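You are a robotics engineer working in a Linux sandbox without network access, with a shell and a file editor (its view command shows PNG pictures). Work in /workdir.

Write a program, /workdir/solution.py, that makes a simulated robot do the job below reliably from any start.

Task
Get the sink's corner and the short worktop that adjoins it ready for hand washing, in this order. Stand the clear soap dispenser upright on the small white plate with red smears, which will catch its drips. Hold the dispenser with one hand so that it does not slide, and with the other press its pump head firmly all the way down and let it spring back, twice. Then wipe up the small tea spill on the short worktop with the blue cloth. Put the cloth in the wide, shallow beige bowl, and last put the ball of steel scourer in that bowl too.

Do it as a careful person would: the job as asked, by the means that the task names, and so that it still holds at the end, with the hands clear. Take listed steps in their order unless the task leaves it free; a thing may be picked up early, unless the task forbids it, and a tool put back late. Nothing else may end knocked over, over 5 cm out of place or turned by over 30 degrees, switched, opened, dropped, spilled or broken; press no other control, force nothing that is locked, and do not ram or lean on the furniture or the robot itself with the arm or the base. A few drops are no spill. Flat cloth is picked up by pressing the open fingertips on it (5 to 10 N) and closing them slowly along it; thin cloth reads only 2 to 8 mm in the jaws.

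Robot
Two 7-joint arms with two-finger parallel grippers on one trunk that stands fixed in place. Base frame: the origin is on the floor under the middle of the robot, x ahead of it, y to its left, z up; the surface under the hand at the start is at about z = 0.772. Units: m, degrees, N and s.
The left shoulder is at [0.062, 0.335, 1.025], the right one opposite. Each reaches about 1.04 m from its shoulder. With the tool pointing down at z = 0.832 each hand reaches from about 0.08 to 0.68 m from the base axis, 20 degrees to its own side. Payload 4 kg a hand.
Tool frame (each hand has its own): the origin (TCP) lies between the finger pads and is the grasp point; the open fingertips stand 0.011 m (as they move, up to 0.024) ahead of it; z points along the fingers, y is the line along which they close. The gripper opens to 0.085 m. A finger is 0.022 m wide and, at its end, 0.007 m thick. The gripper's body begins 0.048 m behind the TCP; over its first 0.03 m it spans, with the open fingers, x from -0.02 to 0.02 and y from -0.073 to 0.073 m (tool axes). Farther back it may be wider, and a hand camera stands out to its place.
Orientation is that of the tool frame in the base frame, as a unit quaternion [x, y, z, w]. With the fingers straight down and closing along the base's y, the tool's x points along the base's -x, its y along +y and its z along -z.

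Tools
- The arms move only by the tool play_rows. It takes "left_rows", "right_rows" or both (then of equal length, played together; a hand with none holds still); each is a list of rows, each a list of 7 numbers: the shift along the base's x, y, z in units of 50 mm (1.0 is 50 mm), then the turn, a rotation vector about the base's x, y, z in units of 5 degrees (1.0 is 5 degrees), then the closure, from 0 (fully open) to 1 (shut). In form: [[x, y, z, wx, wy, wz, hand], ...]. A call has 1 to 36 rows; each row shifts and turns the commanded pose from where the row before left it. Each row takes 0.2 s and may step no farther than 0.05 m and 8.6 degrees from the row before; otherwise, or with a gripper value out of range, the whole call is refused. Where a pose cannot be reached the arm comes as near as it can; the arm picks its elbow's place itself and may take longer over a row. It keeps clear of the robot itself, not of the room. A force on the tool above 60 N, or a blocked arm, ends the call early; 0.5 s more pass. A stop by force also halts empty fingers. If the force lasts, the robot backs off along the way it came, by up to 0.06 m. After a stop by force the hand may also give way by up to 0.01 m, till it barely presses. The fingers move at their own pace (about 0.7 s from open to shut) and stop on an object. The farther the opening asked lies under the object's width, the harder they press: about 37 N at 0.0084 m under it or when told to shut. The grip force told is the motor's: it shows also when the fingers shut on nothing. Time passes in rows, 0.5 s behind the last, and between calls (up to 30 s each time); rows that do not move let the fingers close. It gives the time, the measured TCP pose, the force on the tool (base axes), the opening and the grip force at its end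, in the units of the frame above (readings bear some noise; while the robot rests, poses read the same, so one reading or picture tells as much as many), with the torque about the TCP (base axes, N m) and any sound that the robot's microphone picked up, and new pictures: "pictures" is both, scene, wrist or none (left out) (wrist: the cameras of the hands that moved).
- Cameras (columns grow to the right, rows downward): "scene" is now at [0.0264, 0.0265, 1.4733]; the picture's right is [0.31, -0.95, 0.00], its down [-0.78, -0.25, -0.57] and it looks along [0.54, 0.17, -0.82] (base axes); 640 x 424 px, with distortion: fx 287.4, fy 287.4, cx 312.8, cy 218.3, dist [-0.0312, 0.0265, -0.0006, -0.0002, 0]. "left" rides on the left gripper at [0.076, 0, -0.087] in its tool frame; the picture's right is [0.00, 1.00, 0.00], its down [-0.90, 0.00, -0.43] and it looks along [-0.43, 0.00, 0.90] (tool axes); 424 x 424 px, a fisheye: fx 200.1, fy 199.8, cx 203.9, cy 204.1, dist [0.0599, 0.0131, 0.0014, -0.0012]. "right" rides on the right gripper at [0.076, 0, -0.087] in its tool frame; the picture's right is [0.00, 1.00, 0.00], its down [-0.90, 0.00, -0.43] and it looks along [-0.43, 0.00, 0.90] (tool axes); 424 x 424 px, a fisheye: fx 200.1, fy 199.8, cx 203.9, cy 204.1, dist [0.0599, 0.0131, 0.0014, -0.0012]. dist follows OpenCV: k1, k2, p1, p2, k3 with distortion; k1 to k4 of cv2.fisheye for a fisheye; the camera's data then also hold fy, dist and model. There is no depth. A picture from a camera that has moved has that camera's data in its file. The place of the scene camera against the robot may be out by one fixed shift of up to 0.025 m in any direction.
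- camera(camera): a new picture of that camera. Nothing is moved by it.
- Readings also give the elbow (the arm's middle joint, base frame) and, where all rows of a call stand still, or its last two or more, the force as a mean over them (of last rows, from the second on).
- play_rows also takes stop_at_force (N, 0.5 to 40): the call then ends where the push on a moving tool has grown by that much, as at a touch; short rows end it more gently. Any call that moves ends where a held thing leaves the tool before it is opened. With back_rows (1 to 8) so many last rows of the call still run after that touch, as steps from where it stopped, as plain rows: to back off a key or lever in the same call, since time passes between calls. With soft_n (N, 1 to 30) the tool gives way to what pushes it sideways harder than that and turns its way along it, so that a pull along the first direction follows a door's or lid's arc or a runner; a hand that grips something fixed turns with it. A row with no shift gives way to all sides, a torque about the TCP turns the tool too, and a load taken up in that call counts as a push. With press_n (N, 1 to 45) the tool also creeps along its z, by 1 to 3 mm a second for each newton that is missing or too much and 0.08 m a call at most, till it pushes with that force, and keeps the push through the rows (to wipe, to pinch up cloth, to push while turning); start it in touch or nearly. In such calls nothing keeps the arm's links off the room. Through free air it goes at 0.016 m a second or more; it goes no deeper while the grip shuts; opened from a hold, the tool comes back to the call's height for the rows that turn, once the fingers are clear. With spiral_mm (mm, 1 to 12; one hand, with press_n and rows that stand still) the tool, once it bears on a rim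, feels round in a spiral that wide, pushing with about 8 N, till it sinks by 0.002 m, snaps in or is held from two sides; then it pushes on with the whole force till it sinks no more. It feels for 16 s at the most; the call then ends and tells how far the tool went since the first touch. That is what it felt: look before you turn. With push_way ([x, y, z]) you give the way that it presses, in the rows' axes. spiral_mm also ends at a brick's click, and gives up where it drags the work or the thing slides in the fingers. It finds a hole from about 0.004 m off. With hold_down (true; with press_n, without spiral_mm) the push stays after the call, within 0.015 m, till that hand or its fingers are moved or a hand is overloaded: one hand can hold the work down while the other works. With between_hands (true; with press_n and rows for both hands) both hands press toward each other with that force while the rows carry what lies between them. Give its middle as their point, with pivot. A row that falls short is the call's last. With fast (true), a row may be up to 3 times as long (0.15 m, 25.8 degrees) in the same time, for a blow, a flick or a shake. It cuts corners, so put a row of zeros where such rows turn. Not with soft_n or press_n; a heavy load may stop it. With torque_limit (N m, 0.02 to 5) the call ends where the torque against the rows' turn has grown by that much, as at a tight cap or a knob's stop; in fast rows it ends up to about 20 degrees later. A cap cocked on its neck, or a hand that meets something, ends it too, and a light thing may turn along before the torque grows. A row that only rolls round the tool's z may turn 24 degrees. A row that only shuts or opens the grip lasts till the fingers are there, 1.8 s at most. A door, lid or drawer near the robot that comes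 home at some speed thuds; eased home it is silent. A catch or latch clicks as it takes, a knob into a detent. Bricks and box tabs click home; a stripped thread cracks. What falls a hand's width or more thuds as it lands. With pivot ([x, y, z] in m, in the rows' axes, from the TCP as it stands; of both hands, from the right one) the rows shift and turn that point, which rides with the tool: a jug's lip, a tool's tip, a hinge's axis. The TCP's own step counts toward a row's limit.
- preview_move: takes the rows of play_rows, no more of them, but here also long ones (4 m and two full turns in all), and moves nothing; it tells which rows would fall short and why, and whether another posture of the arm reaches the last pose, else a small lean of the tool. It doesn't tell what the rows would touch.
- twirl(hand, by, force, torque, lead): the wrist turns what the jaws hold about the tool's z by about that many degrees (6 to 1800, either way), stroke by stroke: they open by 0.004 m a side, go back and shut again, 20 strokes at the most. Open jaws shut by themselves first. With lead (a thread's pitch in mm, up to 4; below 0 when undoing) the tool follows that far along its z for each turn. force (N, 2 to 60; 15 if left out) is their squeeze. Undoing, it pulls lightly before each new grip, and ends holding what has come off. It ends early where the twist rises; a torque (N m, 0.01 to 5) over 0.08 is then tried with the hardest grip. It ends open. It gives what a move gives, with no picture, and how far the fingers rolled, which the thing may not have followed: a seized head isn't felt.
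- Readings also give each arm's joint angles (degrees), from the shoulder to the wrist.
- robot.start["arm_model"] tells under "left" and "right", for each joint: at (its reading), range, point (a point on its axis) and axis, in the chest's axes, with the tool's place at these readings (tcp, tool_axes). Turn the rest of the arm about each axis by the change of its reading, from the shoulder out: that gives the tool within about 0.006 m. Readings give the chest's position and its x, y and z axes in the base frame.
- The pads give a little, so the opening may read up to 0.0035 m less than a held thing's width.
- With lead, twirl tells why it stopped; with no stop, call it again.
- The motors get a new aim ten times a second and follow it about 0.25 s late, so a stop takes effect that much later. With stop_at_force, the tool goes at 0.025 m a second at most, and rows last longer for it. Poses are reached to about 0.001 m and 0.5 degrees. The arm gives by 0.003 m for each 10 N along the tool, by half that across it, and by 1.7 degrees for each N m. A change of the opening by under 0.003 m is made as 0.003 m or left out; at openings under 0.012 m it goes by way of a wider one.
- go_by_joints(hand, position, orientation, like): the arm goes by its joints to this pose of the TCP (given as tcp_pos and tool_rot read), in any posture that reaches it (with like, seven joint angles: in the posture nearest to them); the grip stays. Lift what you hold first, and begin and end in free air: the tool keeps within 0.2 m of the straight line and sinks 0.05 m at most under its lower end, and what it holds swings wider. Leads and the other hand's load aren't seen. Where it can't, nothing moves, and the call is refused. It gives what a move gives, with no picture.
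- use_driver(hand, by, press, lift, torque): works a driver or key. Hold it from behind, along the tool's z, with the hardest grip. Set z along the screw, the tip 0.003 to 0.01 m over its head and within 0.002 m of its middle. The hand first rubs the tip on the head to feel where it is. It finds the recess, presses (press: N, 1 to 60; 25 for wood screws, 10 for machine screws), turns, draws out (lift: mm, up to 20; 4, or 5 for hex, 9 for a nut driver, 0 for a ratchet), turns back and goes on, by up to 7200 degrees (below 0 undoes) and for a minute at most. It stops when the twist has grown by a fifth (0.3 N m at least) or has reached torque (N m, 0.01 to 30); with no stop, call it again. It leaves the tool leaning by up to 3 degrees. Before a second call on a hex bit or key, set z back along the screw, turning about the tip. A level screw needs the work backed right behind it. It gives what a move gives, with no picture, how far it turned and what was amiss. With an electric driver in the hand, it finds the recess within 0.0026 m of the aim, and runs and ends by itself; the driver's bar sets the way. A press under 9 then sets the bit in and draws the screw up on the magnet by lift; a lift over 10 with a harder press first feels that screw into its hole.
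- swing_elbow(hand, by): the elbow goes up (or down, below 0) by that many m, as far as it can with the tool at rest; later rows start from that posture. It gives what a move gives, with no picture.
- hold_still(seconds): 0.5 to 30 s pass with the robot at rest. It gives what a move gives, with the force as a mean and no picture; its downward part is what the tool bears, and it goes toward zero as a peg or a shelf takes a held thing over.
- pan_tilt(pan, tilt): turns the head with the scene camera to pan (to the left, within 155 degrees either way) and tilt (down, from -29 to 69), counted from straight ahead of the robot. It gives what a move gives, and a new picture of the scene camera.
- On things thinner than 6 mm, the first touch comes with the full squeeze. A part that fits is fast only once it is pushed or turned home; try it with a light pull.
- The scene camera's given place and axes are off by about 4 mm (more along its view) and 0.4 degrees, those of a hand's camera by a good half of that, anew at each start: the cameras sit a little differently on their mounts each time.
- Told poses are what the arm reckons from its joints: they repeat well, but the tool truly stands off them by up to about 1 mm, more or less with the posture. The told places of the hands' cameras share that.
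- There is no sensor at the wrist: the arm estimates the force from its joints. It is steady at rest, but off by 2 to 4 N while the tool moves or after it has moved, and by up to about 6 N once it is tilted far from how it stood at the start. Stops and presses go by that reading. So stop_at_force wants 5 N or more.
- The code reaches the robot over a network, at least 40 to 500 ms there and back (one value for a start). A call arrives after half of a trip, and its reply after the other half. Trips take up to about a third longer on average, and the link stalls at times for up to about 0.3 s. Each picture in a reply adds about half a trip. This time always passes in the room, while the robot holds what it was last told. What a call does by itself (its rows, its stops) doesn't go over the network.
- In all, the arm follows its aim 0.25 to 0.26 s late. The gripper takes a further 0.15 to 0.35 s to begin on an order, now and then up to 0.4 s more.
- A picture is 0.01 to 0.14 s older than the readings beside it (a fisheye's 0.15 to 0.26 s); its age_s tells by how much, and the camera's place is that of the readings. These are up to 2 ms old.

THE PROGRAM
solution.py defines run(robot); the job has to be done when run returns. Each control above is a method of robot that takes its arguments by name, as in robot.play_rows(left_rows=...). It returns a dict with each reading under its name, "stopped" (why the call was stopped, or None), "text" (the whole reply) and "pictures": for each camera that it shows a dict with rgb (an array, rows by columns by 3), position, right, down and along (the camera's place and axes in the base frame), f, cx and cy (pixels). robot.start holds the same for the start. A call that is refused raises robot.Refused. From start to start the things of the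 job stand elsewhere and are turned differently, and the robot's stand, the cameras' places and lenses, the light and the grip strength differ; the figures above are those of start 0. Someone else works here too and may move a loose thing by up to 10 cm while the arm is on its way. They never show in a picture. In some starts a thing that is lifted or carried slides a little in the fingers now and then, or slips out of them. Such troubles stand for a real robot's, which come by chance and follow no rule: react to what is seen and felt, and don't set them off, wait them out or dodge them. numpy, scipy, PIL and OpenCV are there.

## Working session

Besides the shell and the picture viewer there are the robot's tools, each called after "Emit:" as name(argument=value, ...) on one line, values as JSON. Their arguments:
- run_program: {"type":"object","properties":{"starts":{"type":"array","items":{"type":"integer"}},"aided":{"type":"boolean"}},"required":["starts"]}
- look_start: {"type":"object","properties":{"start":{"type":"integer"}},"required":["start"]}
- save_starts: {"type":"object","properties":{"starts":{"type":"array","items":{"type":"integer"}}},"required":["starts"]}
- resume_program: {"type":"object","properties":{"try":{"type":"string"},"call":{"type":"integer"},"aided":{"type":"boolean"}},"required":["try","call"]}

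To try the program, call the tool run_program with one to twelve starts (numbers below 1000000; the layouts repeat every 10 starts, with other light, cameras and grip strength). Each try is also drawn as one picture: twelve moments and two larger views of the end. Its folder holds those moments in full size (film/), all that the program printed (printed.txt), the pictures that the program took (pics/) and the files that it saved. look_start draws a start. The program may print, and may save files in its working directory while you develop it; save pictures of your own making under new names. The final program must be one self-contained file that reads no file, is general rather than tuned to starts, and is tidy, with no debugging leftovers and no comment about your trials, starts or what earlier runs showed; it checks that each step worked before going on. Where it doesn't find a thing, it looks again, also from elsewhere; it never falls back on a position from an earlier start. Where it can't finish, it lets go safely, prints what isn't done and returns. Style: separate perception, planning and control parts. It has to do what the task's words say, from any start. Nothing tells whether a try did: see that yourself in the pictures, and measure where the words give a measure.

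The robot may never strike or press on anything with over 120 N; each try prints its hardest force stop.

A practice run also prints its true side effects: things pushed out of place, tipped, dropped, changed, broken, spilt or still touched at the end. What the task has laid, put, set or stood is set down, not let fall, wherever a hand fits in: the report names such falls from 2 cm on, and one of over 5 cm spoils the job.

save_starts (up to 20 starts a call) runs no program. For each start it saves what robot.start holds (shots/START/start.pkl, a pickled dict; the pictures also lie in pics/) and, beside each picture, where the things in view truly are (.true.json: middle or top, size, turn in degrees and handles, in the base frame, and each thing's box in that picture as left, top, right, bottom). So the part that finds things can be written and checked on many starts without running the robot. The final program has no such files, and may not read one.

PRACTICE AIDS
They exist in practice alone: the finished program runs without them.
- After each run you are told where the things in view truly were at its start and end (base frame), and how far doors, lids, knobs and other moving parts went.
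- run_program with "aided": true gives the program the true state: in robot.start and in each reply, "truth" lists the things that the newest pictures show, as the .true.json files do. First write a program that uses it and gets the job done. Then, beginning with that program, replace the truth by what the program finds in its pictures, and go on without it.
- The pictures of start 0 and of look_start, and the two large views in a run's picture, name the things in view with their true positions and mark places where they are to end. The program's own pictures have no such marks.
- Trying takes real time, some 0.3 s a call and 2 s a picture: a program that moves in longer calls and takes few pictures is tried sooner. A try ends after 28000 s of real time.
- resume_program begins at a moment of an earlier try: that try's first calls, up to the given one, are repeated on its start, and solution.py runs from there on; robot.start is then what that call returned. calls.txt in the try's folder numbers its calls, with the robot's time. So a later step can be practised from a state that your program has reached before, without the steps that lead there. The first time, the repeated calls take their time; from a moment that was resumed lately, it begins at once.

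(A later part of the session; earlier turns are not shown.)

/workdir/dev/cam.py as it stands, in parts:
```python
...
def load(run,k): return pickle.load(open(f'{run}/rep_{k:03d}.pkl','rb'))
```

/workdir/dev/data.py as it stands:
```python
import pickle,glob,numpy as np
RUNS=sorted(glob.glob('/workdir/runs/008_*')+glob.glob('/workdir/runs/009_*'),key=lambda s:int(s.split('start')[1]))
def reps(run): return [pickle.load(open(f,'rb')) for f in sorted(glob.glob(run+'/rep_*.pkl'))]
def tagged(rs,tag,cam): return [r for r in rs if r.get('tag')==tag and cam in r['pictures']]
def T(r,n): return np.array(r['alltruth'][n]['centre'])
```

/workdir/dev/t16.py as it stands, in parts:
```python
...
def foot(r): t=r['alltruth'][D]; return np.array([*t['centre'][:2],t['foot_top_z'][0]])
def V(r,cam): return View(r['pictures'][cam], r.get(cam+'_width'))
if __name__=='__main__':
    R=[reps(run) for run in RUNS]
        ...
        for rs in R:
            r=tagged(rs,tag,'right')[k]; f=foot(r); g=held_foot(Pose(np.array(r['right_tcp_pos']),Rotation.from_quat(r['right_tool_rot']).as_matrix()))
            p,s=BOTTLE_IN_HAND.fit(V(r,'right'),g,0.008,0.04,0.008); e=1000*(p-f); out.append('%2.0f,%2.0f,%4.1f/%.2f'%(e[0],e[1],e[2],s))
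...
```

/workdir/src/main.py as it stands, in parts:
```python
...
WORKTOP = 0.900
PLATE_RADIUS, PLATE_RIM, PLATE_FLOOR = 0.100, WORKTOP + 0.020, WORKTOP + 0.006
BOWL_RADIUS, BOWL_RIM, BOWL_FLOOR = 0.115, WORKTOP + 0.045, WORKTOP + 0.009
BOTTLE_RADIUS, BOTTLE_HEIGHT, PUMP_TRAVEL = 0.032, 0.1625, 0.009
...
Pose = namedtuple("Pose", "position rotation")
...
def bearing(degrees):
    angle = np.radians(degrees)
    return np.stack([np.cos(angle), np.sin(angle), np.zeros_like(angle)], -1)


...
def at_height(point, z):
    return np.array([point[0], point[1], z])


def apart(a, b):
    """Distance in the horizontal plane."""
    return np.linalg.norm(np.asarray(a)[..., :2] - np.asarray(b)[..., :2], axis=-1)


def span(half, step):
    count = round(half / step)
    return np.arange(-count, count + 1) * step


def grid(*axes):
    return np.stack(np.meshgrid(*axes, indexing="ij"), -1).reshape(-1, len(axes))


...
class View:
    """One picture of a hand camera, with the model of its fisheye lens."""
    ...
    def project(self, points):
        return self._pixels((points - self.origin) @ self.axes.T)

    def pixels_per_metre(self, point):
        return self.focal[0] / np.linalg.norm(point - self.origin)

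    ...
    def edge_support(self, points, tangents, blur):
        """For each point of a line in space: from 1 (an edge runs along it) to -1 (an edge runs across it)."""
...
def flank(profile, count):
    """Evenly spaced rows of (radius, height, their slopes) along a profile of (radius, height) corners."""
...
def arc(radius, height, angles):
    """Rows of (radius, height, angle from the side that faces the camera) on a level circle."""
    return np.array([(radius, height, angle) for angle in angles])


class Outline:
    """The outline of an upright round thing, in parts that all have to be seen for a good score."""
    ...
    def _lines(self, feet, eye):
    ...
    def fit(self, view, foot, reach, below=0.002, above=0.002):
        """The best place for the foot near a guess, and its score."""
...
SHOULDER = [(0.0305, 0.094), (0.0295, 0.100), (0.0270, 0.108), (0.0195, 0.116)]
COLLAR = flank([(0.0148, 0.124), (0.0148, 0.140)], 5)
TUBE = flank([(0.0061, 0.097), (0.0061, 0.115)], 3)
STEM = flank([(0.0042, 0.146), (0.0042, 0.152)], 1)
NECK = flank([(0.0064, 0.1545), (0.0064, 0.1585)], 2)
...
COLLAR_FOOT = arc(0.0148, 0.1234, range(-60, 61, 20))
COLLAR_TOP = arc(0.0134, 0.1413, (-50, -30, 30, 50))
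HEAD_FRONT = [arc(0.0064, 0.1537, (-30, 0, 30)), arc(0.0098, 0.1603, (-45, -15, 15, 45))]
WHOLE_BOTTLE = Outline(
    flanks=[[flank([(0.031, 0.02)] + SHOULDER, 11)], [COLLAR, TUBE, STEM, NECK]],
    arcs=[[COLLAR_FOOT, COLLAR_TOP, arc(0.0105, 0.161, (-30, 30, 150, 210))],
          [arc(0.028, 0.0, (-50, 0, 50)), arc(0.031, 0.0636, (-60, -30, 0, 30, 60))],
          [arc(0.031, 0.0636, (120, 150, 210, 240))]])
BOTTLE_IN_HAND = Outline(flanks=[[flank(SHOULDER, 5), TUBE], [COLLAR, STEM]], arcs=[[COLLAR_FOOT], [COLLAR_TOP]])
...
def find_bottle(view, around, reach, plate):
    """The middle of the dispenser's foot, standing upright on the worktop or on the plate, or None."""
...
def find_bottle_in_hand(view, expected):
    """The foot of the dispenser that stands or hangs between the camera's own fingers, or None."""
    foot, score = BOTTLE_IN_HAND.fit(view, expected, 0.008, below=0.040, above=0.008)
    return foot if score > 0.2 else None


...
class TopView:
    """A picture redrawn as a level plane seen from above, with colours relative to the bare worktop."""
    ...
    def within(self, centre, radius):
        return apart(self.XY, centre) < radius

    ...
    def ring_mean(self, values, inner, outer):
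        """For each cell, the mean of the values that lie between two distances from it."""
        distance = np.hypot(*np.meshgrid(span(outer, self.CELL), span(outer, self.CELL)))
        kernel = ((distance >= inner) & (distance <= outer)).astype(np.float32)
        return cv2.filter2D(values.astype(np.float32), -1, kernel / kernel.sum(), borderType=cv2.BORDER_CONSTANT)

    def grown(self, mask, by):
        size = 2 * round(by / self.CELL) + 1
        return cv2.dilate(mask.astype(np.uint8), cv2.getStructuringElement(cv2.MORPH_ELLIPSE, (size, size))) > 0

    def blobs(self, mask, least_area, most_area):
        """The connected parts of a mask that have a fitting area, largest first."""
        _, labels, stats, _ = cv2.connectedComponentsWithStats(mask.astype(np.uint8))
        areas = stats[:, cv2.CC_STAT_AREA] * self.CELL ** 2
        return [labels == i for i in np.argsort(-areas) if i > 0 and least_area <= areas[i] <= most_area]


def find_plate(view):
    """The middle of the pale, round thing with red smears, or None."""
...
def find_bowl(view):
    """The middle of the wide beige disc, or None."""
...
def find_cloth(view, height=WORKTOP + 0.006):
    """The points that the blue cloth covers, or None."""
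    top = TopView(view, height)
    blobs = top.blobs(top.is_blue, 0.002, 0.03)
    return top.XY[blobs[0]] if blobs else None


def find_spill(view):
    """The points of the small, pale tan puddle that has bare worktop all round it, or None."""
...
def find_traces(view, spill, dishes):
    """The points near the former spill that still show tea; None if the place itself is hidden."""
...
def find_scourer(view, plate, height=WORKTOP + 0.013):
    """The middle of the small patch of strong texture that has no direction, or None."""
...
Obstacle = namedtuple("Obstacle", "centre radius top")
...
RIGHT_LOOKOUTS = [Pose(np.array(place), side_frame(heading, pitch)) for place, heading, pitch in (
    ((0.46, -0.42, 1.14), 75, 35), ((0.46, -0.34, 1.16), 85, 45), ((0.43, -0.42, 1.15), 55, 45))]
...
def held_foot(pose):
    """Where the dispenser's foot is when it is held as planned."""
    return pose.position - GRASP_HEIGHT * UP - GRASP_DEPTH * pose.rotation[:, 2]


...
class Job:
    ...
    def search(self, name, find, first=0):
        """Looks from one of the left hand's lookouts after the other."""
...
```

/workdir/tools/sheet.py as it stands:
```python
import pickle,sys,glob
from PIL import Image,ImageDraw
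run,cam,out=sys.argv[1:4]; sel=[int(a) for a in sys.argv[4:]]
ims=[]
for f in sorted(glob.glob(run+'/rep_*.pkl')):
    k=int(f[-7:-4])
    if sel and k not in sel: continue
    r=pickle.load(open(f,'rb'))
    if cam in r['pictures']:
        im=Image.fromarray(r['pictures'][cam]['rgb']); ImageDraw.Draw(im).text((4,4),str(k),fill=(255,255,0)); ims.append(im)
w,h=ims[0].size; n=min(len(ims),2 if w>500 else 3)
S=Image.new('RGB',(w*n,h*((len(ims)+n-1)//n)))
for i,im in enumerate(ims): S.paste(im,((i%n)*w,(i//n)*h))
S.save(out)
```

```bash
cd /workdir; cat > tools/expo.py <<'E'
import glob,numpy as np
from PIL import Image
rows=[]
for d in glob.glob('shots/*')+glob.glob('runs/01[0-9]_*'):
    o=[]
    for c in ('scene','left','right'):
        a=np.asarray(Image.open(f'{d}/pics/000_{c}.png').convert('RGB')).astype(float)
        a=a[150:300,150:500] if c=='scene' else a[120:230,60:360]
        o+= [np.median(a.mean(2)),(a.max(2)>=250).mean()]
    rows.append((d,*o))
for k,c in enumerate(('scene','left','right')):
    v=np.array([r[1+2*k] for r in rows]); print(c,len(v),np.percentile(v,[0,2,5,25,50,75,90,95,98,100]).round())
    print('  hi',[(r[0].split('/')[1],int(r[1+2*k]),round(float(r[2+2*k]),2)) for r in sorted(rows,key=lambda r:-r[1+2*k])[:8]])
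    print('  lo',[(r[0].split('/')[1],int(r[1+2*k])) for r in sorted(rows,key=lambda r:r[1+2*k])[:6]])
E
python tools/expo.py
```

```text
scene 120 [ 87.  97. 100. 114. 120. 131. 140. 142. 147. 165.]
  hi [('2043', 165, 0.03), ('2003', 164, 0.04), ('2058', 147, 0.01), ('2046', 147, 0.0), ('2057', 144, 0.0), ('2039', 144, 0.0), ('2054', 142, 0.0), ('2053', 141, 0.0)]
  lo [('2036', 87), ('011_start28', 95), ('2029', 96), ('2061', 97), ('2025', 97), ('1', 98)]
left 120 [123. 126. 131. 142. 154. 162. 173. 179. 196. 253.]
  hi [('012_start231', 253, 0.8), ('2004', 204, 0.11), ('9', 196, 0.09), ('2008', 194, 0.05), ('2052', 193, 0.04), ('2039', 187, 0.04), ('2042', 179, 0.02), ('011_start21', 176, 0.03)]
  lo [('2055', 123), ('2073', 125), ('2012', 125), ('2070', 126), ('2069', 127), ('011_start25', 128)]
right 120 [119. 121. 126. 150. 161. 173. 184. 191. 202. 207.]
  hi [('2077', 207, 0.06), ('2058', 205, 0.07), ('2035', 204, 0.07), ('2044', 198, 0.07), ('2003', 194, 0.05), ('012_start635', 192, 0.06), ('2049', 191, 0.03), ('2015', 189, 0.04)]
  lo [('2022', 119), ('2012', 120), ('2', 121), ('15', 121), ('0', 123), ('010_start0', 123)]
```

```bash
cd /workdir && python - <<'E'
from PIL import Image,ImageDraw
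sel=[('2004','left'),('9','left'),('2008','left'),('2055','left'),('2077','right'),('2058','right'),('2035','right'),('2022','right')]
S=Image.new('RGB',(424*4,424*2))
for i,(s,c) in enumerate(sel):
    im=Image.open(f'shots/{s}/pics/000_{c}.png').convert('RGB'); ImageDraw.Draw(im).text((4,4),s+c,fill=(255,255,0)); S.paste(im,(i%4*424,i//4*424))
S.resize((1400,700),Image.LANCZOS).save('view/a.png')
E
python tools/sheet.py runs/012_start1039 right view/b.png 14 15 16
```

```text
(no output)
```

View /workdir/view/a.png

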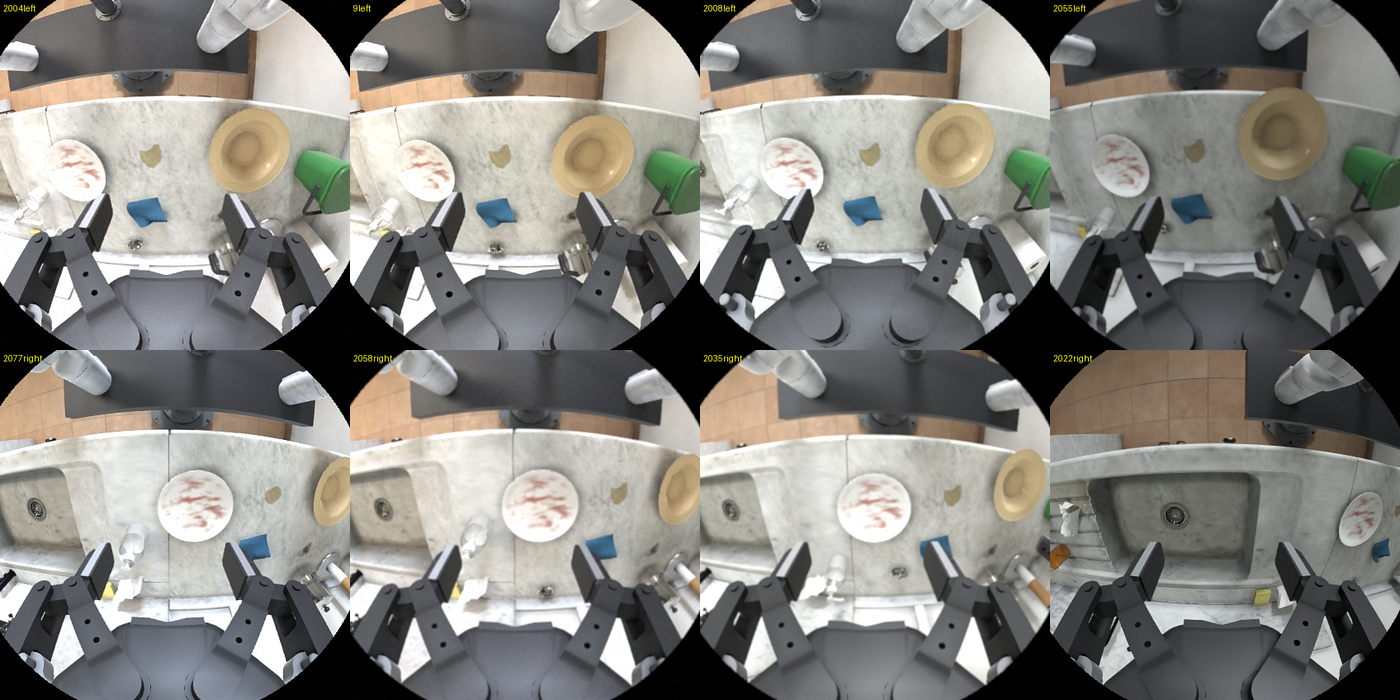

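View /workdir/view/b.png

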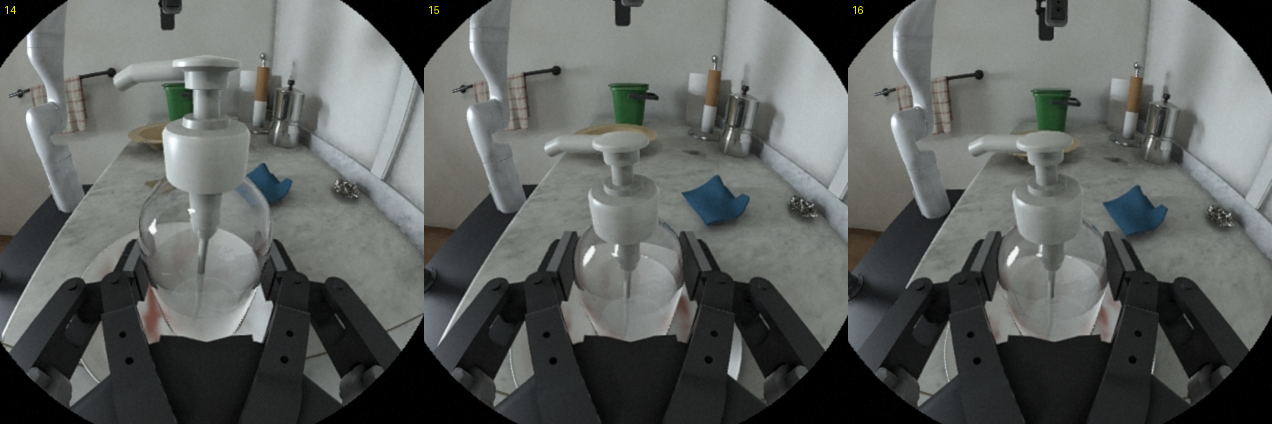

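```bash
cd /workdir && for r in runs/010* runs/011_*; do s=${r##*start}; python - "$r" $((s%10)) <<'E'
import sys,pickle,json,numpy as np,glob
r=pickle.load(open(sys.argv[1]+'/rep_001.pkl','rb'))
t0={}
for f in glob.glob(f'shots/{sys.argv[2]}/pics/*.true.json'):
    j=json.load(open(f)); j=j if isinstance(j,list) else j.get('things',j)
    for t in j: t0[t['name']]=t['centre']
print(sys.argv[1],[(t['name'],t['centre'],t0[t['name']]) for t in r['truth'] if t['name'] in t0 and np.linalg.norm(np.subtract(t['centre'],t0[t['name']]))>0.004])
E
done
for r in runs/012_*; do echo $r $(grep -m1 "find_bottle \[" $r/log.txt | cut -d'[' -f2) $(grep -m1 "find_cloth" $r/log.txt | cut -d'[' -f2)  $(grep "find_scourer" $r/log.txt | head -3| cut -d'[' -f2); done; grep -n "find_bottle_in_hand\|pic" runs/012_start736/log.txt | sed -n 6,16p | cut -c1-100
```

```text
runs/010_start0 []
runs/011_start21 []
runs/011_start22 []
runs/011_start23 []
runs/011_start24 []
runs/011_start25 []
runs/011_start26 []
runs/011_start27 []
runs/011_start28 []
runs/011_start29 []
runs/012_start1039 0.584 -0.262 0.9 ] 0.5973 0.1229] 0.778 0.1064] 0.7832 0.1099] 0.7835 0.1096]
runs/012_start130 0.6225 -0.1945 0.9 ] 0.5956 0.129 ] 0.6955 0.2046] 0.695 0.205] 0.6947 0.2046]
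runs/012_start231
runs/012_start332 0.658 -0.279 0.9 ] 0.5903 0.1261] 0.7715 0.0636] 0.7741 0.0612] 0.7761 0.0618]
runs/012_start433 0.528 -0.294 0.9 ] 0.5425 0.1248] 0.73 0.0185] 0.7326 0.0193] 0.731 0.0198]
runs/012_start534 0.5385 -0.2565 0.9 ] 0.5966 0.1241] 0.7549 0.0675] 0.7557 0.0682] 0.7553 0.0692]
runs/012_start635 0.6395 -0.2415 0.9 ] 0.5951 0.0765] 0.6832 -0.0364] 0.6854 -0.0377] 0.684 -0.0352]
runs/012_start736 0.4255 -0.213 0.9 ] 0.5941 0.1781] 0.7009 0.0653] 0.7019 0.0641] 0.7019 0.0642]
runs/012_start837 0.5215 -0.1935 0.9 ] 0.5982 0.1728] 0.7463 0.1704] 0.7454 0.1699] 0.7452 0.1702]
runs/012_start938 0.5 -0.1895 0.9 ] 0.5909 0.1725] 0.7704 0.0096] 0.7735 0.0099] 0.7769 0.012 ]
23:  17.7 c13   pic 6 right 
24:  17.7 c13   find_bottle_in_hand [ 0.4271 -0.2158  0.9015]
25:  17.7 c14   pic 7 left 
29:  20.7 c16   pic 8 right 
30:  20.7 c16   find_bottle_in_hand [ 0.425  -0.2144  0.9014]
32:  24.2 c19   pic 9 right 
33:  24.2 c19   find_bottle_in_hand [ 0.4255 -0.2169  0.9022]
47:  39.7 c29   pic 10 left 
50:  39.7 c30   pic 11 right 
54:  43.5 c33   pic 12 right 
58:  45.5 c35   pic 13 right 
```

```bash
cd /workdir && cat > dev/t18.py <<'E'
import sys; sys.path.insert(0,'dev')
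from t16 import *
def P(r,h='right'): return Pose(np.array(r[h+'_tcp_pos']),Rotation.from_quat(r[h+'_tool_rot']).as_matrix())
def L(run,k): return pickle.load(open(f'runs/{run}/rep_{k:03d}.pkl','rb'))
def parts(o,v,f,blur=0.9): return (v.edge_support(*o._lines(f[None],v.origin),blur)@o.part_means)[0]
if __name__=='__main__':
    np.set_printoptions(linewidth=200,suppress=True,precision=2)
    ALL=Outline(flanks=[[flank(SHOULDER,5)],[TUBE],[COLLAR],[STEM],[NECK]],arcs=[[COLLAR_FOOT],[COLLAR_TOP],[HEAD_FRONT[0]],[HEAD_FRONT[1]],[arc(0.0105, 0.161, (150,180, 210))],[arc(0.031,0.0636,(120,150,180,210,240))]])
    print('sh tube collar stem neck | x2 | cfoot ctop neckfoot headfront headback soapback')
    for run,k in [('012_start1039',8),('012_start1039',14),('012_start1039',15),('012_start1039',16),('011_start22',8),('011_start22',9),('012_start736',8),('012_start736',9)]:
        r=L(run,k); v=V(r,'right'); g=held_foot(P(r)); f,s=BOTTLE_IN_HAND.fit(v,g,0.008,0.04,0.008)
        print(run,k,(1000*(f-g)).round(1),round(s,2),parts(ALL,v,f))
E
python dev/t18.py
```

```text
sh tube collar stem neck | x2 | cfoot ctop neckfoot headfront headback soapback
012_start1039 8 [1.5 2.5 0. ] 0.45 [0.39 0.71 0.8  0.76 0.63 0.47 0.45 0.43 0.62 0.37 0.43 0.33 0.6  0.52 0.36 0.23]
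012_start1039 14 [ 0.5  0.  -6. ] 0.38 [ 0.36  0.2   0.87  0.84  0.74  0.31  0.5   0.28  0.47  0.48  0.29  0.45 -0.13  0.71  0.51 -0.05]
012_start1039 15 [ -1.5   1.5 -31. ] 0.21 [-0.05  0.22  0.76  0.46  0.19  0.06  0.2   0.18  0.1  -0.01  0.35  0.4   0.09  0.26  0.39 -0.07]
012_start1039 16 [ -2.    3.5 -33.2] 0.16 [-0.08  0.22  0.77  0.62  0.32 -0.05  0.1   0.21 -0.24  0.45  0.43  0.43 -0.11  0.02 -0.01 -0.01]
011_start22 8 [-2.5  3.5  1. ] 0.52 [0.43 0.66 0.69 0.04 0.09 0.32 0.64 0.76 0.89 0.77 0.55 0.49 0.57 0.68 0.22 0.19]
011_start22 9 [ -2.   4. -28.] 0.3 [ 0.02  0.12  0.83  0.46  0.21  0.02  0.61  0.23  0.73  0.1   0.54  0.42 -0.03  0.2   0.03  0.14]
012_start736 8 [-1.   0.5  1.4] 0.45 [0.49 0.45 0.81 0.68 0.38 0.47 0.39 0.33 0.53 0.64 0.39 0.47 0.64 0.54 0.04 0.23]
012_start736 9 [ -0.5  -2.  -31.6] 0.3 [-0.13  0.29  0.7   0.38 -0.03  0.06  0.44  0.35  0.86  0.28  0.58  0.53  0.32  0.09  0.48  0.13]
```

```bash
cd /workdir && cat > dev/t19.py <<'E'
import sys; sys.path.insert(0,'dev')
from t18 import *
from PIL import Image,ImageDraw
ALL=Outline(flanks=[[flank(SHOULDER,5)],[TUBE],[COLLAR],[STEM],[NECK]],arcs=[[COLLAR_FOOT],[COLLAR_TOP],[HEAD_FRONT[0]],[HEAD_FRONT[1]],[arc(0.0105, 0.161, (150,180, 210))],[arc(0.031,0.0636,(120,150,180,210,240))]])
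S=Image.new('RGB',(1400,800))
for i,(run,k) in enumerate([('012_start1039',16),('011_start22',9),('012_start736',9)]):
    r=L(run,k); v=V(r,'right'); g=held_foot(P(r)); f,s=BOTTLE_IN_HAND.fit(v,g,0.008,0.04,0.008)
    x0,y0,Z=145,115,4
    im=Image.fromarray(v.rgb).crop((x0,y0,x0+116,y0+200)).resize((116*Z,200*Z),Image.BICUBIC); d=ImageDraw.Draw(im)
    for p in v.project(ALL._lines(f[None],v.origin)[0][0]):
        x,y=(p[0]+.5-x0)*Z,(p[1]+.5-y0)*Z; d.ellipse((x-1.5,y-1.5,x+1.5,y+1.5),fill=(255,0,0))
    S.paste(im,(i*466,0))
S.save('view/a.png')
E
python dev/t19.py
```

```text
(no output)
```

View /workdir/view/a.png

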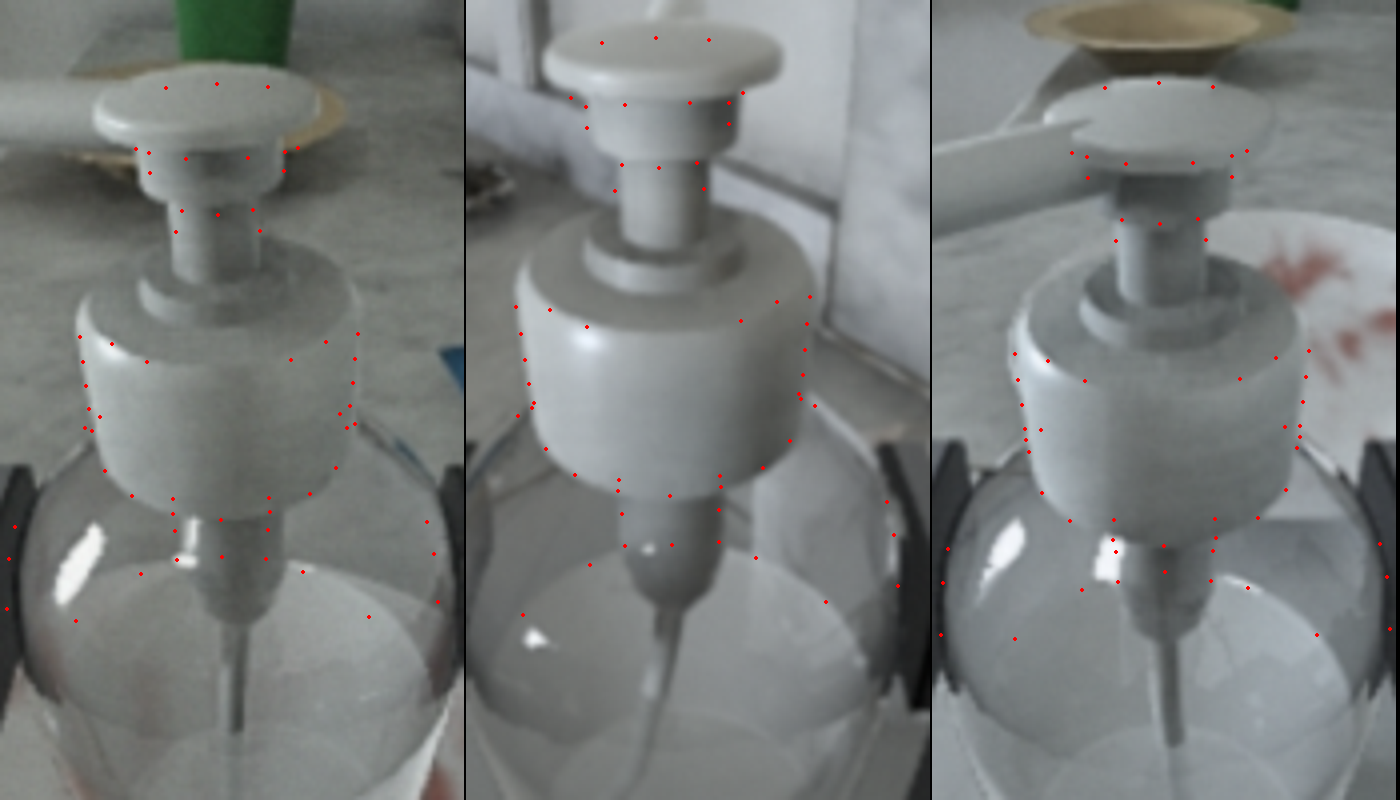

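```bash
cd /workdir && python - <<'E'
import glob,json,numpy as np
from PIL import Image
import matplotlib
E
python - <<'E'
import glob,json,numpy as np
from PIL import Image
rows=[]
for d in glob.glob('/workdir/shots/*')+glob.glob('/workdir/runs/01[0-9]_*'):
    n=int(d.split('/')[-1].split('start')[-1])
    for c in ('left','right'):
        a=np.asarray(Image.open(f'{d}/pics/000_{c}.png').convert('RGB')).astype(float).mean(2)
        p=json.load(open(f'{d}/pics/000_{c}.json'))['position']
        top=np.median(a[120:230,60:360]); r,cc=np.indices(a.shape); inl=np.hypot(r-204,cc-204)<235
        rows.append((n,c,n%10,round(p[0],3),round(p[1],3),round(p[2],3),int(top),int(np.median(a[370:400,170:240])),round(float((a<0.55*top).mean()),2),int(np.median(a)),int(np.median(a[inl])),int(a.mean()),int(np.percentile(a,90))))
rows.sort(key=lambda r:-r[6])
print('n cam layout x y z top grip darkfrac med medlens mean p90')
for r in rows[:14]+rows[115:120]+rows[-4:]: print(*r)
for c in ('left','right'):
  for l in range(10):
    s=[r for r in rows if r[1]==c and r[2]==l]; print(c,l,'x',min(r[3] for r in s),max(r[3] for r in s),'y',round(np.mean([r[4] for r in s]),2),'top',int(np.mean([r[6] for r in s])),'dark',min(r[8] for r in s),max(r[8] for r in s))
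E
```

```text
n cam layout x y z top grip darkfrac med medlens mean p90
231 left 1 0.227 0.223 1.308 253 202 0.28 208 219 183 255
2077 right 7 0.286 -0.101 1.31 207 138 0.37 154 164 142 230
2058 right 8 0.29 -0.09 1.31 205 127 0.37 153 166 142 231
2035 right 5 0.271 -0.146 1.33 204 129 0.37 151 164 140 229
2004 left 4 0.247 0.192 1.309 204 152 0.34 152 162 147 237
2044 right 4 0.29 -0.09 1.31 198 140 0.36 150 159 138 222
9 left 9 0.246 0.198 1.308 196 136 0.35 142 151 139 224
2003 right 3 0.282 -0.116 1.31 194 132 0.34 153 163 139 221
2008 left 8 0.246 0.192 1.308 194 129 0.37 138 152 138 225
2052 left 2 0.251 0.188 1.309 193 138 0.35 143 154 139 222
635 right 5 0.235 -0.574 1.31 192 148 0.26 161 167 147 234
2049 right 9 0.278 -0.129 1.31 191 130 0.35 145 154 133 216
2015 right 5 0.272 -0.144 1.31 189 135 0.34 142 150 133 214
2039 left 9 0.258 0.174 1.309 187 127 0.35 141 154 137 221
2043 left 3 0.26 0.168 1.309 157 110 0.33 126 136 120 190
2067 right 7 0.288 -0.095 1.31 157 102 0.38 107 119 107 182
2064 left 4 0.253 0.185 1.308 157 118 0.35 116 124 114 184
1 right 1 0.287 -0.099 1.31 157 111 0.35 115 122 111 176
25 right 5 0.234 -0.574 1.331 157 101 0.31 133 137 119 193
2 right 2 0.251 -0.557 1.31 121 92 0.27 103 107 97 155
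15 right 5 0.235 -0.575 1.31 121 89 0.28 102 105 94 151
2012 right 2 0.251 -0.556 1.31 120 76 0.31 102 105 92 148
2022 right 2 0.252 -0.556 1.31 119 91 0.27 101 105 95 154
left 0 x 0.232 0.263 y 0.2 top 151 dark 0.32 0.37
left 1 x 0.219 0.257 y 0.21 top 155 dark 0.28 0.37
left 2 x 0.246 0.278 y 0.16 top 158 dark 0.33 0.37
left 3 x 0.252 0.275 y 0.16 top 151 dark 0.31 0.34
left 4 x 0.242 0.274 y 0.18 top 159 dark 0.33 0.38
left 5 x 0.259 0.285 y 0.14 top 142 dark 0.32 0.36
left 6 x 0.229 0.261 y 0.19 top 158 dark 0.33 0.36
left 7 x 0.219 0.257 y 0.21 top 148 dark 0.34 0.36
left 8 x 0.232 0.263 y 0.19 top 157 dark 0.32 0.37
left 9 x 0.246 0.277 y 0.17 top 159 dark 0.33 0.36
right 0 x 0.268 0.292 y -0.32 top 152 dark 0.23 0.4
right 1 x 0.282 0.297 y -0.08 top 159 dark 0.34 0.41
right 2 x 0.251 0.252 y -0.56 top 142 dark 0.23 0.32
right 3 x 0.26 0.286 y -0.13 top 169 dark 0.33 0.38
right 4 x 0.27 0.29 y -0.11 top 168 dark 0.31 0.39
right 5 x 0.234 0.279 y -0.43 top 162 dark 0.26 0.37
right 6 x 0.276 0.295 y -0.09 top 168 dark 0.34 0.39
right 7 x 0.282 0.298 y -0.09 top 166 dark 0.34 0.43
right 8 x 0.277 0.295 y -0.1 top 164 dark 0.33 0.39
right 9 x 0.254 0.288 y -0.27 top 156 dark 0.27 0.36Traceback (most recent call last):
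  File "<stdin>", line 3, in <module>
ModuleNotFoundError: No module named 'matplotlib'
```

```bash
cd /workdir && cat > dev/deg.py <<'E'
import sys; sys.path.insert(0,'dev')
from t18 import *
def curve():
    a=L('011_start21',1)['pictures']['left']['rgb'].mean(2); b=L('012_start231',1)['pictures']['left']['rgb'].mean(2)
    r,c=np.indices(a.shape); m=np.hypot(r-204,c-204)<225
    q=np.linspace(0.5,99.5,60); return np.percentile(a[m],q),np.percentile(b[m],q)
if __name__=='__main__':
    x,y=curve(); print(np.c_[x,y][::3].round().T.astype(int))
    for run in ('011_start21','012_start231'):
        a=L(run,1)['pictures']['left']['rgb'].astype(float); print(a[150:200,230:300].mean((0,1)), a[30:60,150:260].mean((0,1)), a[15:25,130:260].std((0,1)))
E
python dev/deg.py
```

```text
[[ 21  47  61  69  79  89  99 112 122 130 139 147 153 158 161 165 168 173
  184 216]
 [ 44 101 122 139 151 167 185 207 224 237 251 253 254 254 254 255 255 255
  255 255]]
[173.30285714 155.92342857 141.68885714] [110.98545455  99.08454545  93.57727273] [4.38545228 4.3636136  5.29603603]
[254.30028571 253.96485714 251.8       ] [192.39333333 191.20030303 188.09424242] [ 9.508485    9.9749709  10.92077492]
```

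```bash
cd /workdir && cat > dev/deg.py <<'E'
import sys,re; sys.path.insert(0,'dev')
from t18 import *
rng=np.random.default_rng(0)
def gain(g,n=0): return lambda a:(a*np.array(g)+rng.normal(0,n,a.shape[:2])[...,None]+rng.normal(0,n/2,a.shape)).clip(0,255).astype(np.uint8)
def level(target):
    return lambda run,cam: gain(target/np.median(Image.open(f'runs/{run}/pics/000_{cam}.png').convert('L').crop((60,120,360,230))))
from PIL import Image
DEG={'none':lambda r,c:gain(1.),'hi300':level(300),'hi250':level(250),'lo60':lambda r,c:(lambda a:gain(1.,2)(level(60)(r,c)(a))),'blur':lambda r,c:(lambda a:cv2.GaussianBlur(a,(0,0),1.3)),'noise':lambda r,c:gain(1.,7),'warm':lambda r,c:gain([1.15,1,.8]),'cold':lambda r,c:gain([.85,1,1.2])}
def cases(run):
    k=None; out=[]; prev=None
    for l in open(f'runs/{run}/log.txt'):
        m=re.search(r'pic (\d+) (\w+)',l)
        if m: k,cam=int(m.group(1)),m.group(2)
        m=re.search(r' (find_\w+|pump_depth) (.*)',l)
        if m: out.append((k,cam,m.group(1),m.group(2)))
    return out
def view(run,k,cam,deg):
    r=L(run,k); p=dict(r['pictures'][cam]); p['rgb']=DEG[deg](run,cam)(p['rgb']); return r,View(p,r[cam+'_width'])
def evaluate(run,k,cam,name,res,deg):
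    r,v=view(run,k,cam,deg); plate=T(r,'side plate')[:2]
    if name=='find_bottle':
        far=np.linalg.norm(np.array(r['right_tcp_pos'])-RIGHT_LOOKOUTS[0].position)<0.01
        o=find_bottle(v,(0.55,-0.15) if far else foot(r),0.3 if far else 0.13,plate); return name+('_far' if far else ''),None if o is None else apart(o,foot(r))
    if name=='find_bottle_in_hand':
        o=find_bottle_in_hand(v,held_foot(P(r))); return name,None if o is None else np.linalg.norm(o-foot(r))
    if name=='find_plate':
        if res=='None' or r['tag'] in('wipe_once','take_cloth') and r['left_tcp_pos'][2]<1.1: return None
        o=find_plate(v); return name,None if o is None else apart(o,plate)
    if name=='find_bowl':
        o=find_bowl(v); return name,None if o is None else apart(o,T(r,'pasta bowl'))
    if name=='find_cloth':
        o=find_cloth(v,BOWL_FLOOR+0.012 if r['tag']=='set_in_bowl' else WORKTOP+0.006); return name,None if o is None else apart(o.mean(0),T(r,'blue scouring cloth'))
    if name=='find_spill':
        o=find_spill(v); return name,None if o is None else apart(o.mean(0),plate+[-0.04,0.228])
    if name=='find_scourer':
        inb=r['tag']=='set_in_bowl'
        o=find_scourer(v,plate,BOWL_FLOOR+0.018 if inb else WORKTOP+0.013); return name+('_bowl' if inb else ''),None if o is None else apart(o,T(r,'steel scourer'))
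    if name=='find_traces':
        o=find_traces(v,plate+[-0.04,0.228],[Obstacle(plate,0.1,0),Obstacle(T(r,'pasta bowl')[:2],0.115,0)]); n=int(re.search(r'cells(\d+)',res).group(1))
        return name+('_wet' if n>100 else '_dry'),None if o is None else (0.0 if (len(o)>100 if n>100 else len(o)<=n) else 1.0)
if __name__=='__main__':
    runs=['010_start0']+['011_start2%d'%i for i in range(1,10)]
    names=sys.argv[2].split(',') if len(sys.argv)>2 else None
    for deg in sys.argv[1].split(','):
        res={}
        for run in runs:
            seen={}
            for c in cases(run):
                if names and c[2][5:] not in names: continue
                seen[c[2]]=seen.get(c[2],0)+1
                if c[2] in('find_bottle_in_hand','find_plate') and seen[c[2]]%3!=1: continue
                o=evaluate(run,*c,deg)
                if o: res.setdefault(o[0],[]).append(o[1])
        print(deg,' | '.join('%s %d/%d/%d max%.0f'%(n[5:],sum(e is None for e in es),sum(e is not None and e>0.016 for e in es),len(es),1000*max([e for e in es if e is not None and e<=0.016],default=0)) for n,es in res.items()),flush=True)
E
echo "missed/wrong/total"; time ( (python dev/deg.py none,hi300,hi250,lo60 > /tmp/d1 &  python dev/deg.py blur,noise,warm,cold > /tmp/d2; wait) ); cat /tmp/d1 /tmp/d2
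```

```text
missed/wrong/total
none plate 0/0/21 max6 | bottle_far 0/0/21 max9 | bottle 0/0/33 max7 | bottle_in_hand 0/0/46 max7 | spill 0/0/10 max5 | bowl 0/0/50 max9 | cloth 0/0/40 max10 | traces_wet 0/0/10 max0 | traces_dry 0/0/20 max0 | scourer 0/0/30 max9 | scourer_bowl 0/0/10 max9
hi300 plate 6/0/21 max5 | bottle_far 5/0/21 max10 | bottle 2/0/33 max10 | bottle_in_hand 1/0/46 max8 | spill 7/0/10 max4 | bowl 1/5/50 max9 | cloth 0/0/40 max10 | traces_wet 0/0/10 max0 | traces_dry 0/3/20 max0 | scourer 0/0/30 max10 | scourer_bowl 0/0/10 max10
hi250 plate 0/0/21 max5 | bottle_far 2/0/21 max11 | bottle 0/0/33 max9 | bottle_in_hand 0/0/46 max8 | spill 2/0/10 max5 | bowl 0/0/50 max7 | cloth 0/0/40 max10 | traces_wet 0/0/10 max0 | traces_dry 0/4/20 max0 | scourer 0/0/30 max10 | scourer_bowl 0/0/10 max9
lo60 plate 0/0/21 max7 | bottle_far 11/0/21 max6 | bottle 5/0/33 max8 | bottle_in_hand 4/0/46 max7 | spill 0/0/10 max5 | bowl 0/0/50 max9 | cloth 0/0/40 max11 | traces_wet 0/0/10 max0 | traces_dry 0/0/20 max0 | scourer 1/0/30 max10 | scourer_bowl 1/0/10 max9
blur plate 0/0/21 max7 | bottle_far 7/0/21 max8 | bottle 0/0/33 max9 | bottle_in_hand 0/0/46 max7 | spill 0/0/10 max4 | bowl 0/0/50 max9 | cloth 0/0/40 max10 | traces_wet 0/0/10 max0 | traces_dry 0/0/20 max0 | scourer 5/0/30 max9 | scourer_bowl 0/0/10 max7
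noise plate 0/0/21 max7 | bottle_far 21/0/21 max0 | bottle 13/0/33 max6 | bottle_in_hand 13/0/46 max7 | spill 0/0/10 max4 | bowl 0/0/50 max7 | cloth 0/0/40 max11 | traces_wet 0/0/10 max0 | traces_dry 0/0/20 max0 | scourer 1/0/30 max11 | scourer_bowl 5/0/10 max12
warm plate 13/0/21 max4 | bottle_far 0/0/21 max9 | bottle 0/0/33 max7 | bottle_in_hand 0/0/46 max7 | spill 7/0/10 max4 | bowl 29/2/50 max5 | cloth 19/0/40 max7 | traces_wet 0/0/10 max0 | traces_dry 0/0/20 max0 | scourer 0/0/30 max9 | scourer_bowl 0/0/10 max9
cold plate 1/0/21 max7 | bottle_far 0/0/21 max9 | bottle 0/0/33 max7 | bottle_in_hand 0/0/46 max7 | spill 1/0/10 max4 | bowl 9/0/50 max9 | cloth 0/2/40 max11 | traces_wet 0/0/10 max0 | traces_dry 0/4/20 max0 | scourer 0/0/30 max9 | scourer_bowl 0/0/10 max9
real	2m8.727s
user	3m46.487s
sys	0m16.175s
```

```bash
cd /workdir && cat > tools/camstats.py <<'E'
import glob,numpy as np,cv2
from PIL import Image
rows=[]
for d in glob.glob('/workdir/shots/*')+glob.glob('/workdir/runs/01[0-9]_*'):
    n=d.split('/')[-1].split('start')[-1]
    for c in ('left','right'):
        a=np.asarray(Image.open(f'{d}/pics/000_{c}.png').convert('RGB')).astype(np.float32); g=a.mean(2)
        w=a[120:230,60:360].reshape(-1,3)+6; top=np.median(w.mean(1)); gr=a[365:395,160:250].reshape(-1,3)+6
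        hp=(g-cv2.GaussianBlur(g,(0,0),2))[365:400,160:250]; noise=1.48*np.median(np.abs(hp))
        gx=np.hypot(cv2.Scharr(g,-1,1,0),cv2.Scharr(g,-1,0,1))[230:330]; g2=cv2.GaussianBlur(g,(0,0),2); gy=np.hypot(cv2.Scharr(g2,-1,1,0),cv2.Scharr(g2,-1,0,1))[230:330]
        rows.append((n,c,top,np.median(np.log(w[:,0]/w[:,2])),np.median(np.log(gr[:,0]/gr[:,2])),np.median(np.log(w[:,0]*w[:,2]/w[:,1]**2))/2,noise,np.percentile(gx,99)/np.percentile(gy,99)))
for k,nm in enumerate(['top','R/B top','R/B grip','magenta','noise','sharp']):
    v=np.array([r[2+k] for r in rows]); o=np.argsort(v)
    print(nm,np.percentile(v,[0,1,5,50,95,99,100]).round(2),'lo',[rows[i][0]+rows[i][1][0] for i in o[:5]],'hi',[rows[i][0]+rows[i][1][0] for i in o[::-1][:5]])
print(np.std([r[3]-r[4] for r in rows]),np.mean([r[3]-r[4] for r in rows]))
E
python tools/camstats.py
```

```text
top [125.33 127.33 134.62 163.   195.12 211.07 259.  ] lo ['2022r', '2012r', '15r', '2r', '0r'] hi ['231l', '2077r', '2058r', '2004l', '2035r']
R/B top [-0.14 -0.08 -0.03  0.06  0.14  0.18  0.3 ] lo ['2017l', '2044r', '23l', '5r', '14r'] hi ['2063r', '2072r', '19r', '21l', '2063l']
R/B grip [-0.33 -0.22 -0.17 -0.07  0.02  0.06  0.15] lo ['2017l', '23l', '5r', '27l', '14r'] hi ['2063r', '2010r', '2072r', '19r', '2023r']
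magenta [-0.06 -0.04 -0.04 -0.02 -0.    0.01  0.01] lo ['23l', '15r', '2043l', '2000l', '2034l'] hi ['2055r', '21r', '21l', '2063r', '332r']
noise [0.6  0.66 0.71 1.2  2.29 2.5  2.58] lo ['1r', '27r', '2078r', '2020l', '2035r'] hi ['2037r', '2071l', '2025l', '4l', '2079r']
sharp [1.69 1.78 1.83 2.24 2.65 2.72 2.77] lo ['19l', '2023l', '2067l', '27r', '0l'] hi ['14r', '2004r', '2059r', '4r', '2006r']
0.035145532 0.12844692
```

```bash
cd /workdir && cat > dev/t20.py <<'E'
import sys; sys.path.insert(0,'dev')
from deg import *
def fb(view, around, reach, plate):
    feet = at_height(around, WORKTOP) + grid(span(reach, 0.003), span(reach, 0.003), [0])
    feet[apart(feet, plate) < PLATE_RADIUS - BOTTLE_RADIUS, 2] = PLATE_FLOOR
    feet = feet[apart(feet, view.origin) > 0.05]
    blur = max(1.0, 0.0012 * view.pixels_per_metre(at_height(around, WORKTOP + 0.1)))
    scores = WHOLE_BOTTLE.scores(view, feet, blur)
    fits = []
    for _ in range(6):
        peak = feet[scores.argmax()]
        scores[apart(feet, peak) < 0.025] = -1
        fits.append(WHOLE_BOTTLE.fit(view, peak, 0.006))
    return fits
runs=['010_start0']+['011_start2%d'%i for i in range(1,10)]
for deg in sys.argv[1].split(','):
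  for kind in ('far','near','left'):
    out=[]
    for run in runs:
        cs=[c for c in cases(run) if c[2]=='find_bottle']
        for k,cam in {'far':[(cs[0][0],'right')],'near':[(cs[3][0],'right')],'left':[(1,'left')]}[kind]:
            r,v=view(run,k,cam,deg); f=foot(r)
            fits=fb(v,f if kind=='near' else (0.55,-0.15),0.13 if kind=='near' else 0.3,T(r,'side plate'))
            t=max([s for p,s in fits if apart(p,f)<0.015],default=0); o=max([s for p,s in fits if apart(p,f)>0.04],default=0)
            out.append('%2.0f/%2.0f'%(100*t,100*o))
    print('%-6s%-5s'%(deg,kind),' '.join(out),flush=True)
E
(python dev/t20.py none,hi300,lo60 > /tmp/d1 &  python dev/t20.py blur,noise > /tmp/d2; wait); cat /tmp/d1 /tmp/d2
```

```text
none  far   28/13 31/12 36/14 32/13 26/11 28/12 26/12 26/12 23/11 30/12
none  near  44/15 51/18 45/17 46/15 40/14 41/15 41/20 44/17 32/18 51/19
none  left  24/13 29/18 23/18  0/19  0/19 32/17  0/18 30/17 25/18 15/16
hi300 far    0/18 32/18 17/21 38/19 26/17 15/14 25/14 28/15 15/13 30/13
hi300 near  26/26 54/25 55/19 54/16 53/21 39/28 33/23 54/22 32/15 60/18
hi300 left   0/22 21/19  0/26  0/19  0/25  0/16  0/25  0/23  0/27  0/24
lo60  far   17/11 18/ 9 22/11 21/11 19/ 9 19/10 16/10 15/ 9 13/ 9 17/ 8
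lo60  near  29/10 30/11 28/11 27/10 29/12 30/13 26/19 23/11 21/13 31/14
lo60  left  17/11 18/12 16/10  0/12  0/11 24/12  0/13 21/13 15/13 10/12
blur  far   23/15 22/13 27/15 25/14 21/14 26/12 21/14 22/13 17/13 24/13
blur  near  37/14 42/16 36/16 37/18 34/15 37/15 32/22 38/16 33/22 38/17
blur  left  22/15 19/19 18/18  0/21  0/19 24/17  0/19 20/19 16/19 11/19
noise far   13/ 9 15/ 9 18/ 9 17/10 14/10 17/10 14/ 9 10/ 9 13/ 9 15/10
noise near  21/ 9 29/12 22/10 22/10 25/11 26/11 19/16 19/10 17/12 26/13
noise left  15/ 9 14/11 13/ 8  0/11  0/10 16/10  0/11 15/11 11/11  9/10
```

```bash
cd /workdir && cat > dev/t21.py <<'E'
import sys; sys.path.insert(0,'dev')
from deg import *
np.set_printoptions(linewidth=200,suppress=True,precision=3)
plate=np.array([0.447,-0.03]); bowl=np.array([0.336,0.471])
for run,ks in (('012_start231',range(1,6)),('011_start21',[1])):
  for k in ks:
    v=V(L(run,k),'left'); top=TopView(v,PLATE_RIM); ins=top.within(plate,0.07)&top.seen
    out=[]
    for th in (0.14,0.08,0.05,0.035):
        sm=(top.red > th) & (top.blue > -0.5 * top.red) & (top.bright > -0.5)
        pale = top.ring_mean(top.seen & ~top.is_beige & (top.bright > -0.15), 0, 0.08) > 0.5
        m=top.ring_mean(sm,0,0.07)*pale; out.append('%.3f/%.3f'%(m[top.within(plate,0.06)].max(),m[~top.within(plate,0.16)].max()))
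    angles = np.arange(0, 360, 6.0); centres = at_height(plate, PLATE_RIM) + grid(span(0.1, 0.002), span(0.1, 0.002), [0])
    rims = v.edge_support(centres[:, None] + PLATE_RADIUS * bearing(angles), bearing(angles + 90), 0.8).mean(1)
    print(run,k,out,'rim',centres[rims.argmax(),:2]-plate,rims.max().round(2),rims[apart(centres,centres[rims.argmax()])>0.03].max().round(2),'bowl',(lambda b:b if b is None else b-bowl)(find_bowl(v)),'sc',find_scourer(v,plate),'cl',(lambda c:c if c is None else c.mean(0))(find_cloth(v)))
    top=TopView(v,WORKTOP); bare = top.seen & (np.abs(top.warmth) < 0.12) & (np.abs(top.bright) < 0.45)
    for blob in top.blobs((top.warmth > 0.14) & (top.blue < -0.08), 0.0004, 0.01):
        around = top.grown(blob, 0.014) & ~top.grown(blob, 0.006)
        if bare[around].mean()>0.5: print('    ',np.array([*top.XY[blob].mean(0),blob.sum(),bare[around].mean(),np.median(top.red[blob]),np.median(top.blue[blob]),np.percentile(top.warmth[blob],90),np.median(top.bright[blob])-np.median(top.bright[around])]))
E
python dev/t21.py
```

```text
012_start231 1 ['0.005/0.000', '0.005/0.000', '0.005/0.000', '0.005/0.000'] rim [-0.002  0.   ] 0.4 0.13 bowl [-0.006 -0.003] sc None cl [0.591 0.175]
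     [  0.776  -0.362 895.      0.994   0.003  -0.176   0.318  -0.057]
     [  0.403   0.199 601.      1.      0.052  -0.267   0.356  -0.128]
     [  0.238  -0.093 592.      0.502   0.029  -0.145   0.2    -0.04 ]
012_start231 2 ['0.000/0.000', '0.000/0.000', '0.000/0.000', '0.000/0.000'] rim [0.    0.004] 0.3 0.09 bowl None sc [0.725 0.08 ] cl [0.59  0.178]
     [  0.763  -0.353 501.      0.626   0.002  -0.199   0.373  -0.073]
     [  0.824  -0.341 451.      0.996   0.025  -0.317   0.508  -0.217]
012_start231 3 ['0.000/0.000', '0.000/0.000', '0.000/0.000', '0.000/0.000'] rim [0.    0.008] 0.36 0.12 bowl None sc [0.724 0.079] cl [0.589 0.179]
     [  0.402   0.2   567.      1.      0.012  -0.264   0.319  -0.1  ]
     [  0.607  -0.425 278.      0.939   0.04   -0.124   0.176  -0.424]
     [  0.757  -0.323 196.      0.71    0.01   -0.253   0.424  -0.121]
012_start231 4 ['0.006/0.000', '0.006/0.000', '0.006/0.000', '0.006/0.000'] rim [-0.002 -0.002] 0.39 0.18 bowl [-0.006 -0.003] sc [0.725 0.082] cl [0.593 0.171]
     [  0.405   0.197 598.      1.      0.059  -0.263   0.354  -0.134]
012_start231 5 ['0.006/0.000', '0.011/0.000', '0.015/0.000', '0.019/0.001'] rim [-0.002 -0.004] 0.3 0.11 bowl [-0.006 -0.003] sc [0.725 0.077] cl [0.591 0.173]
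     [  0.403   0.197 547.      0.694   0.037  -0.221   0.294  -0.113]
011_start21 1 ['0.154/0.000', '0.301/0.001', '0.467/0.013', '0.587/0.019'] rim [0.    0.002] 0.71 0.14 bowl [0.002 0.001] sc None cl [0.596 0.177]
     [   0.778   -0.362 1438.       1.       0.039   -0.342    0.456    0.071]
     [  0.247   0.272 726.      0.537   0.18   -0.145   0.422  -0.164]
     [  0.409   0.202 594.      1.      0.071  -0.213   0.309  -0.306]
```

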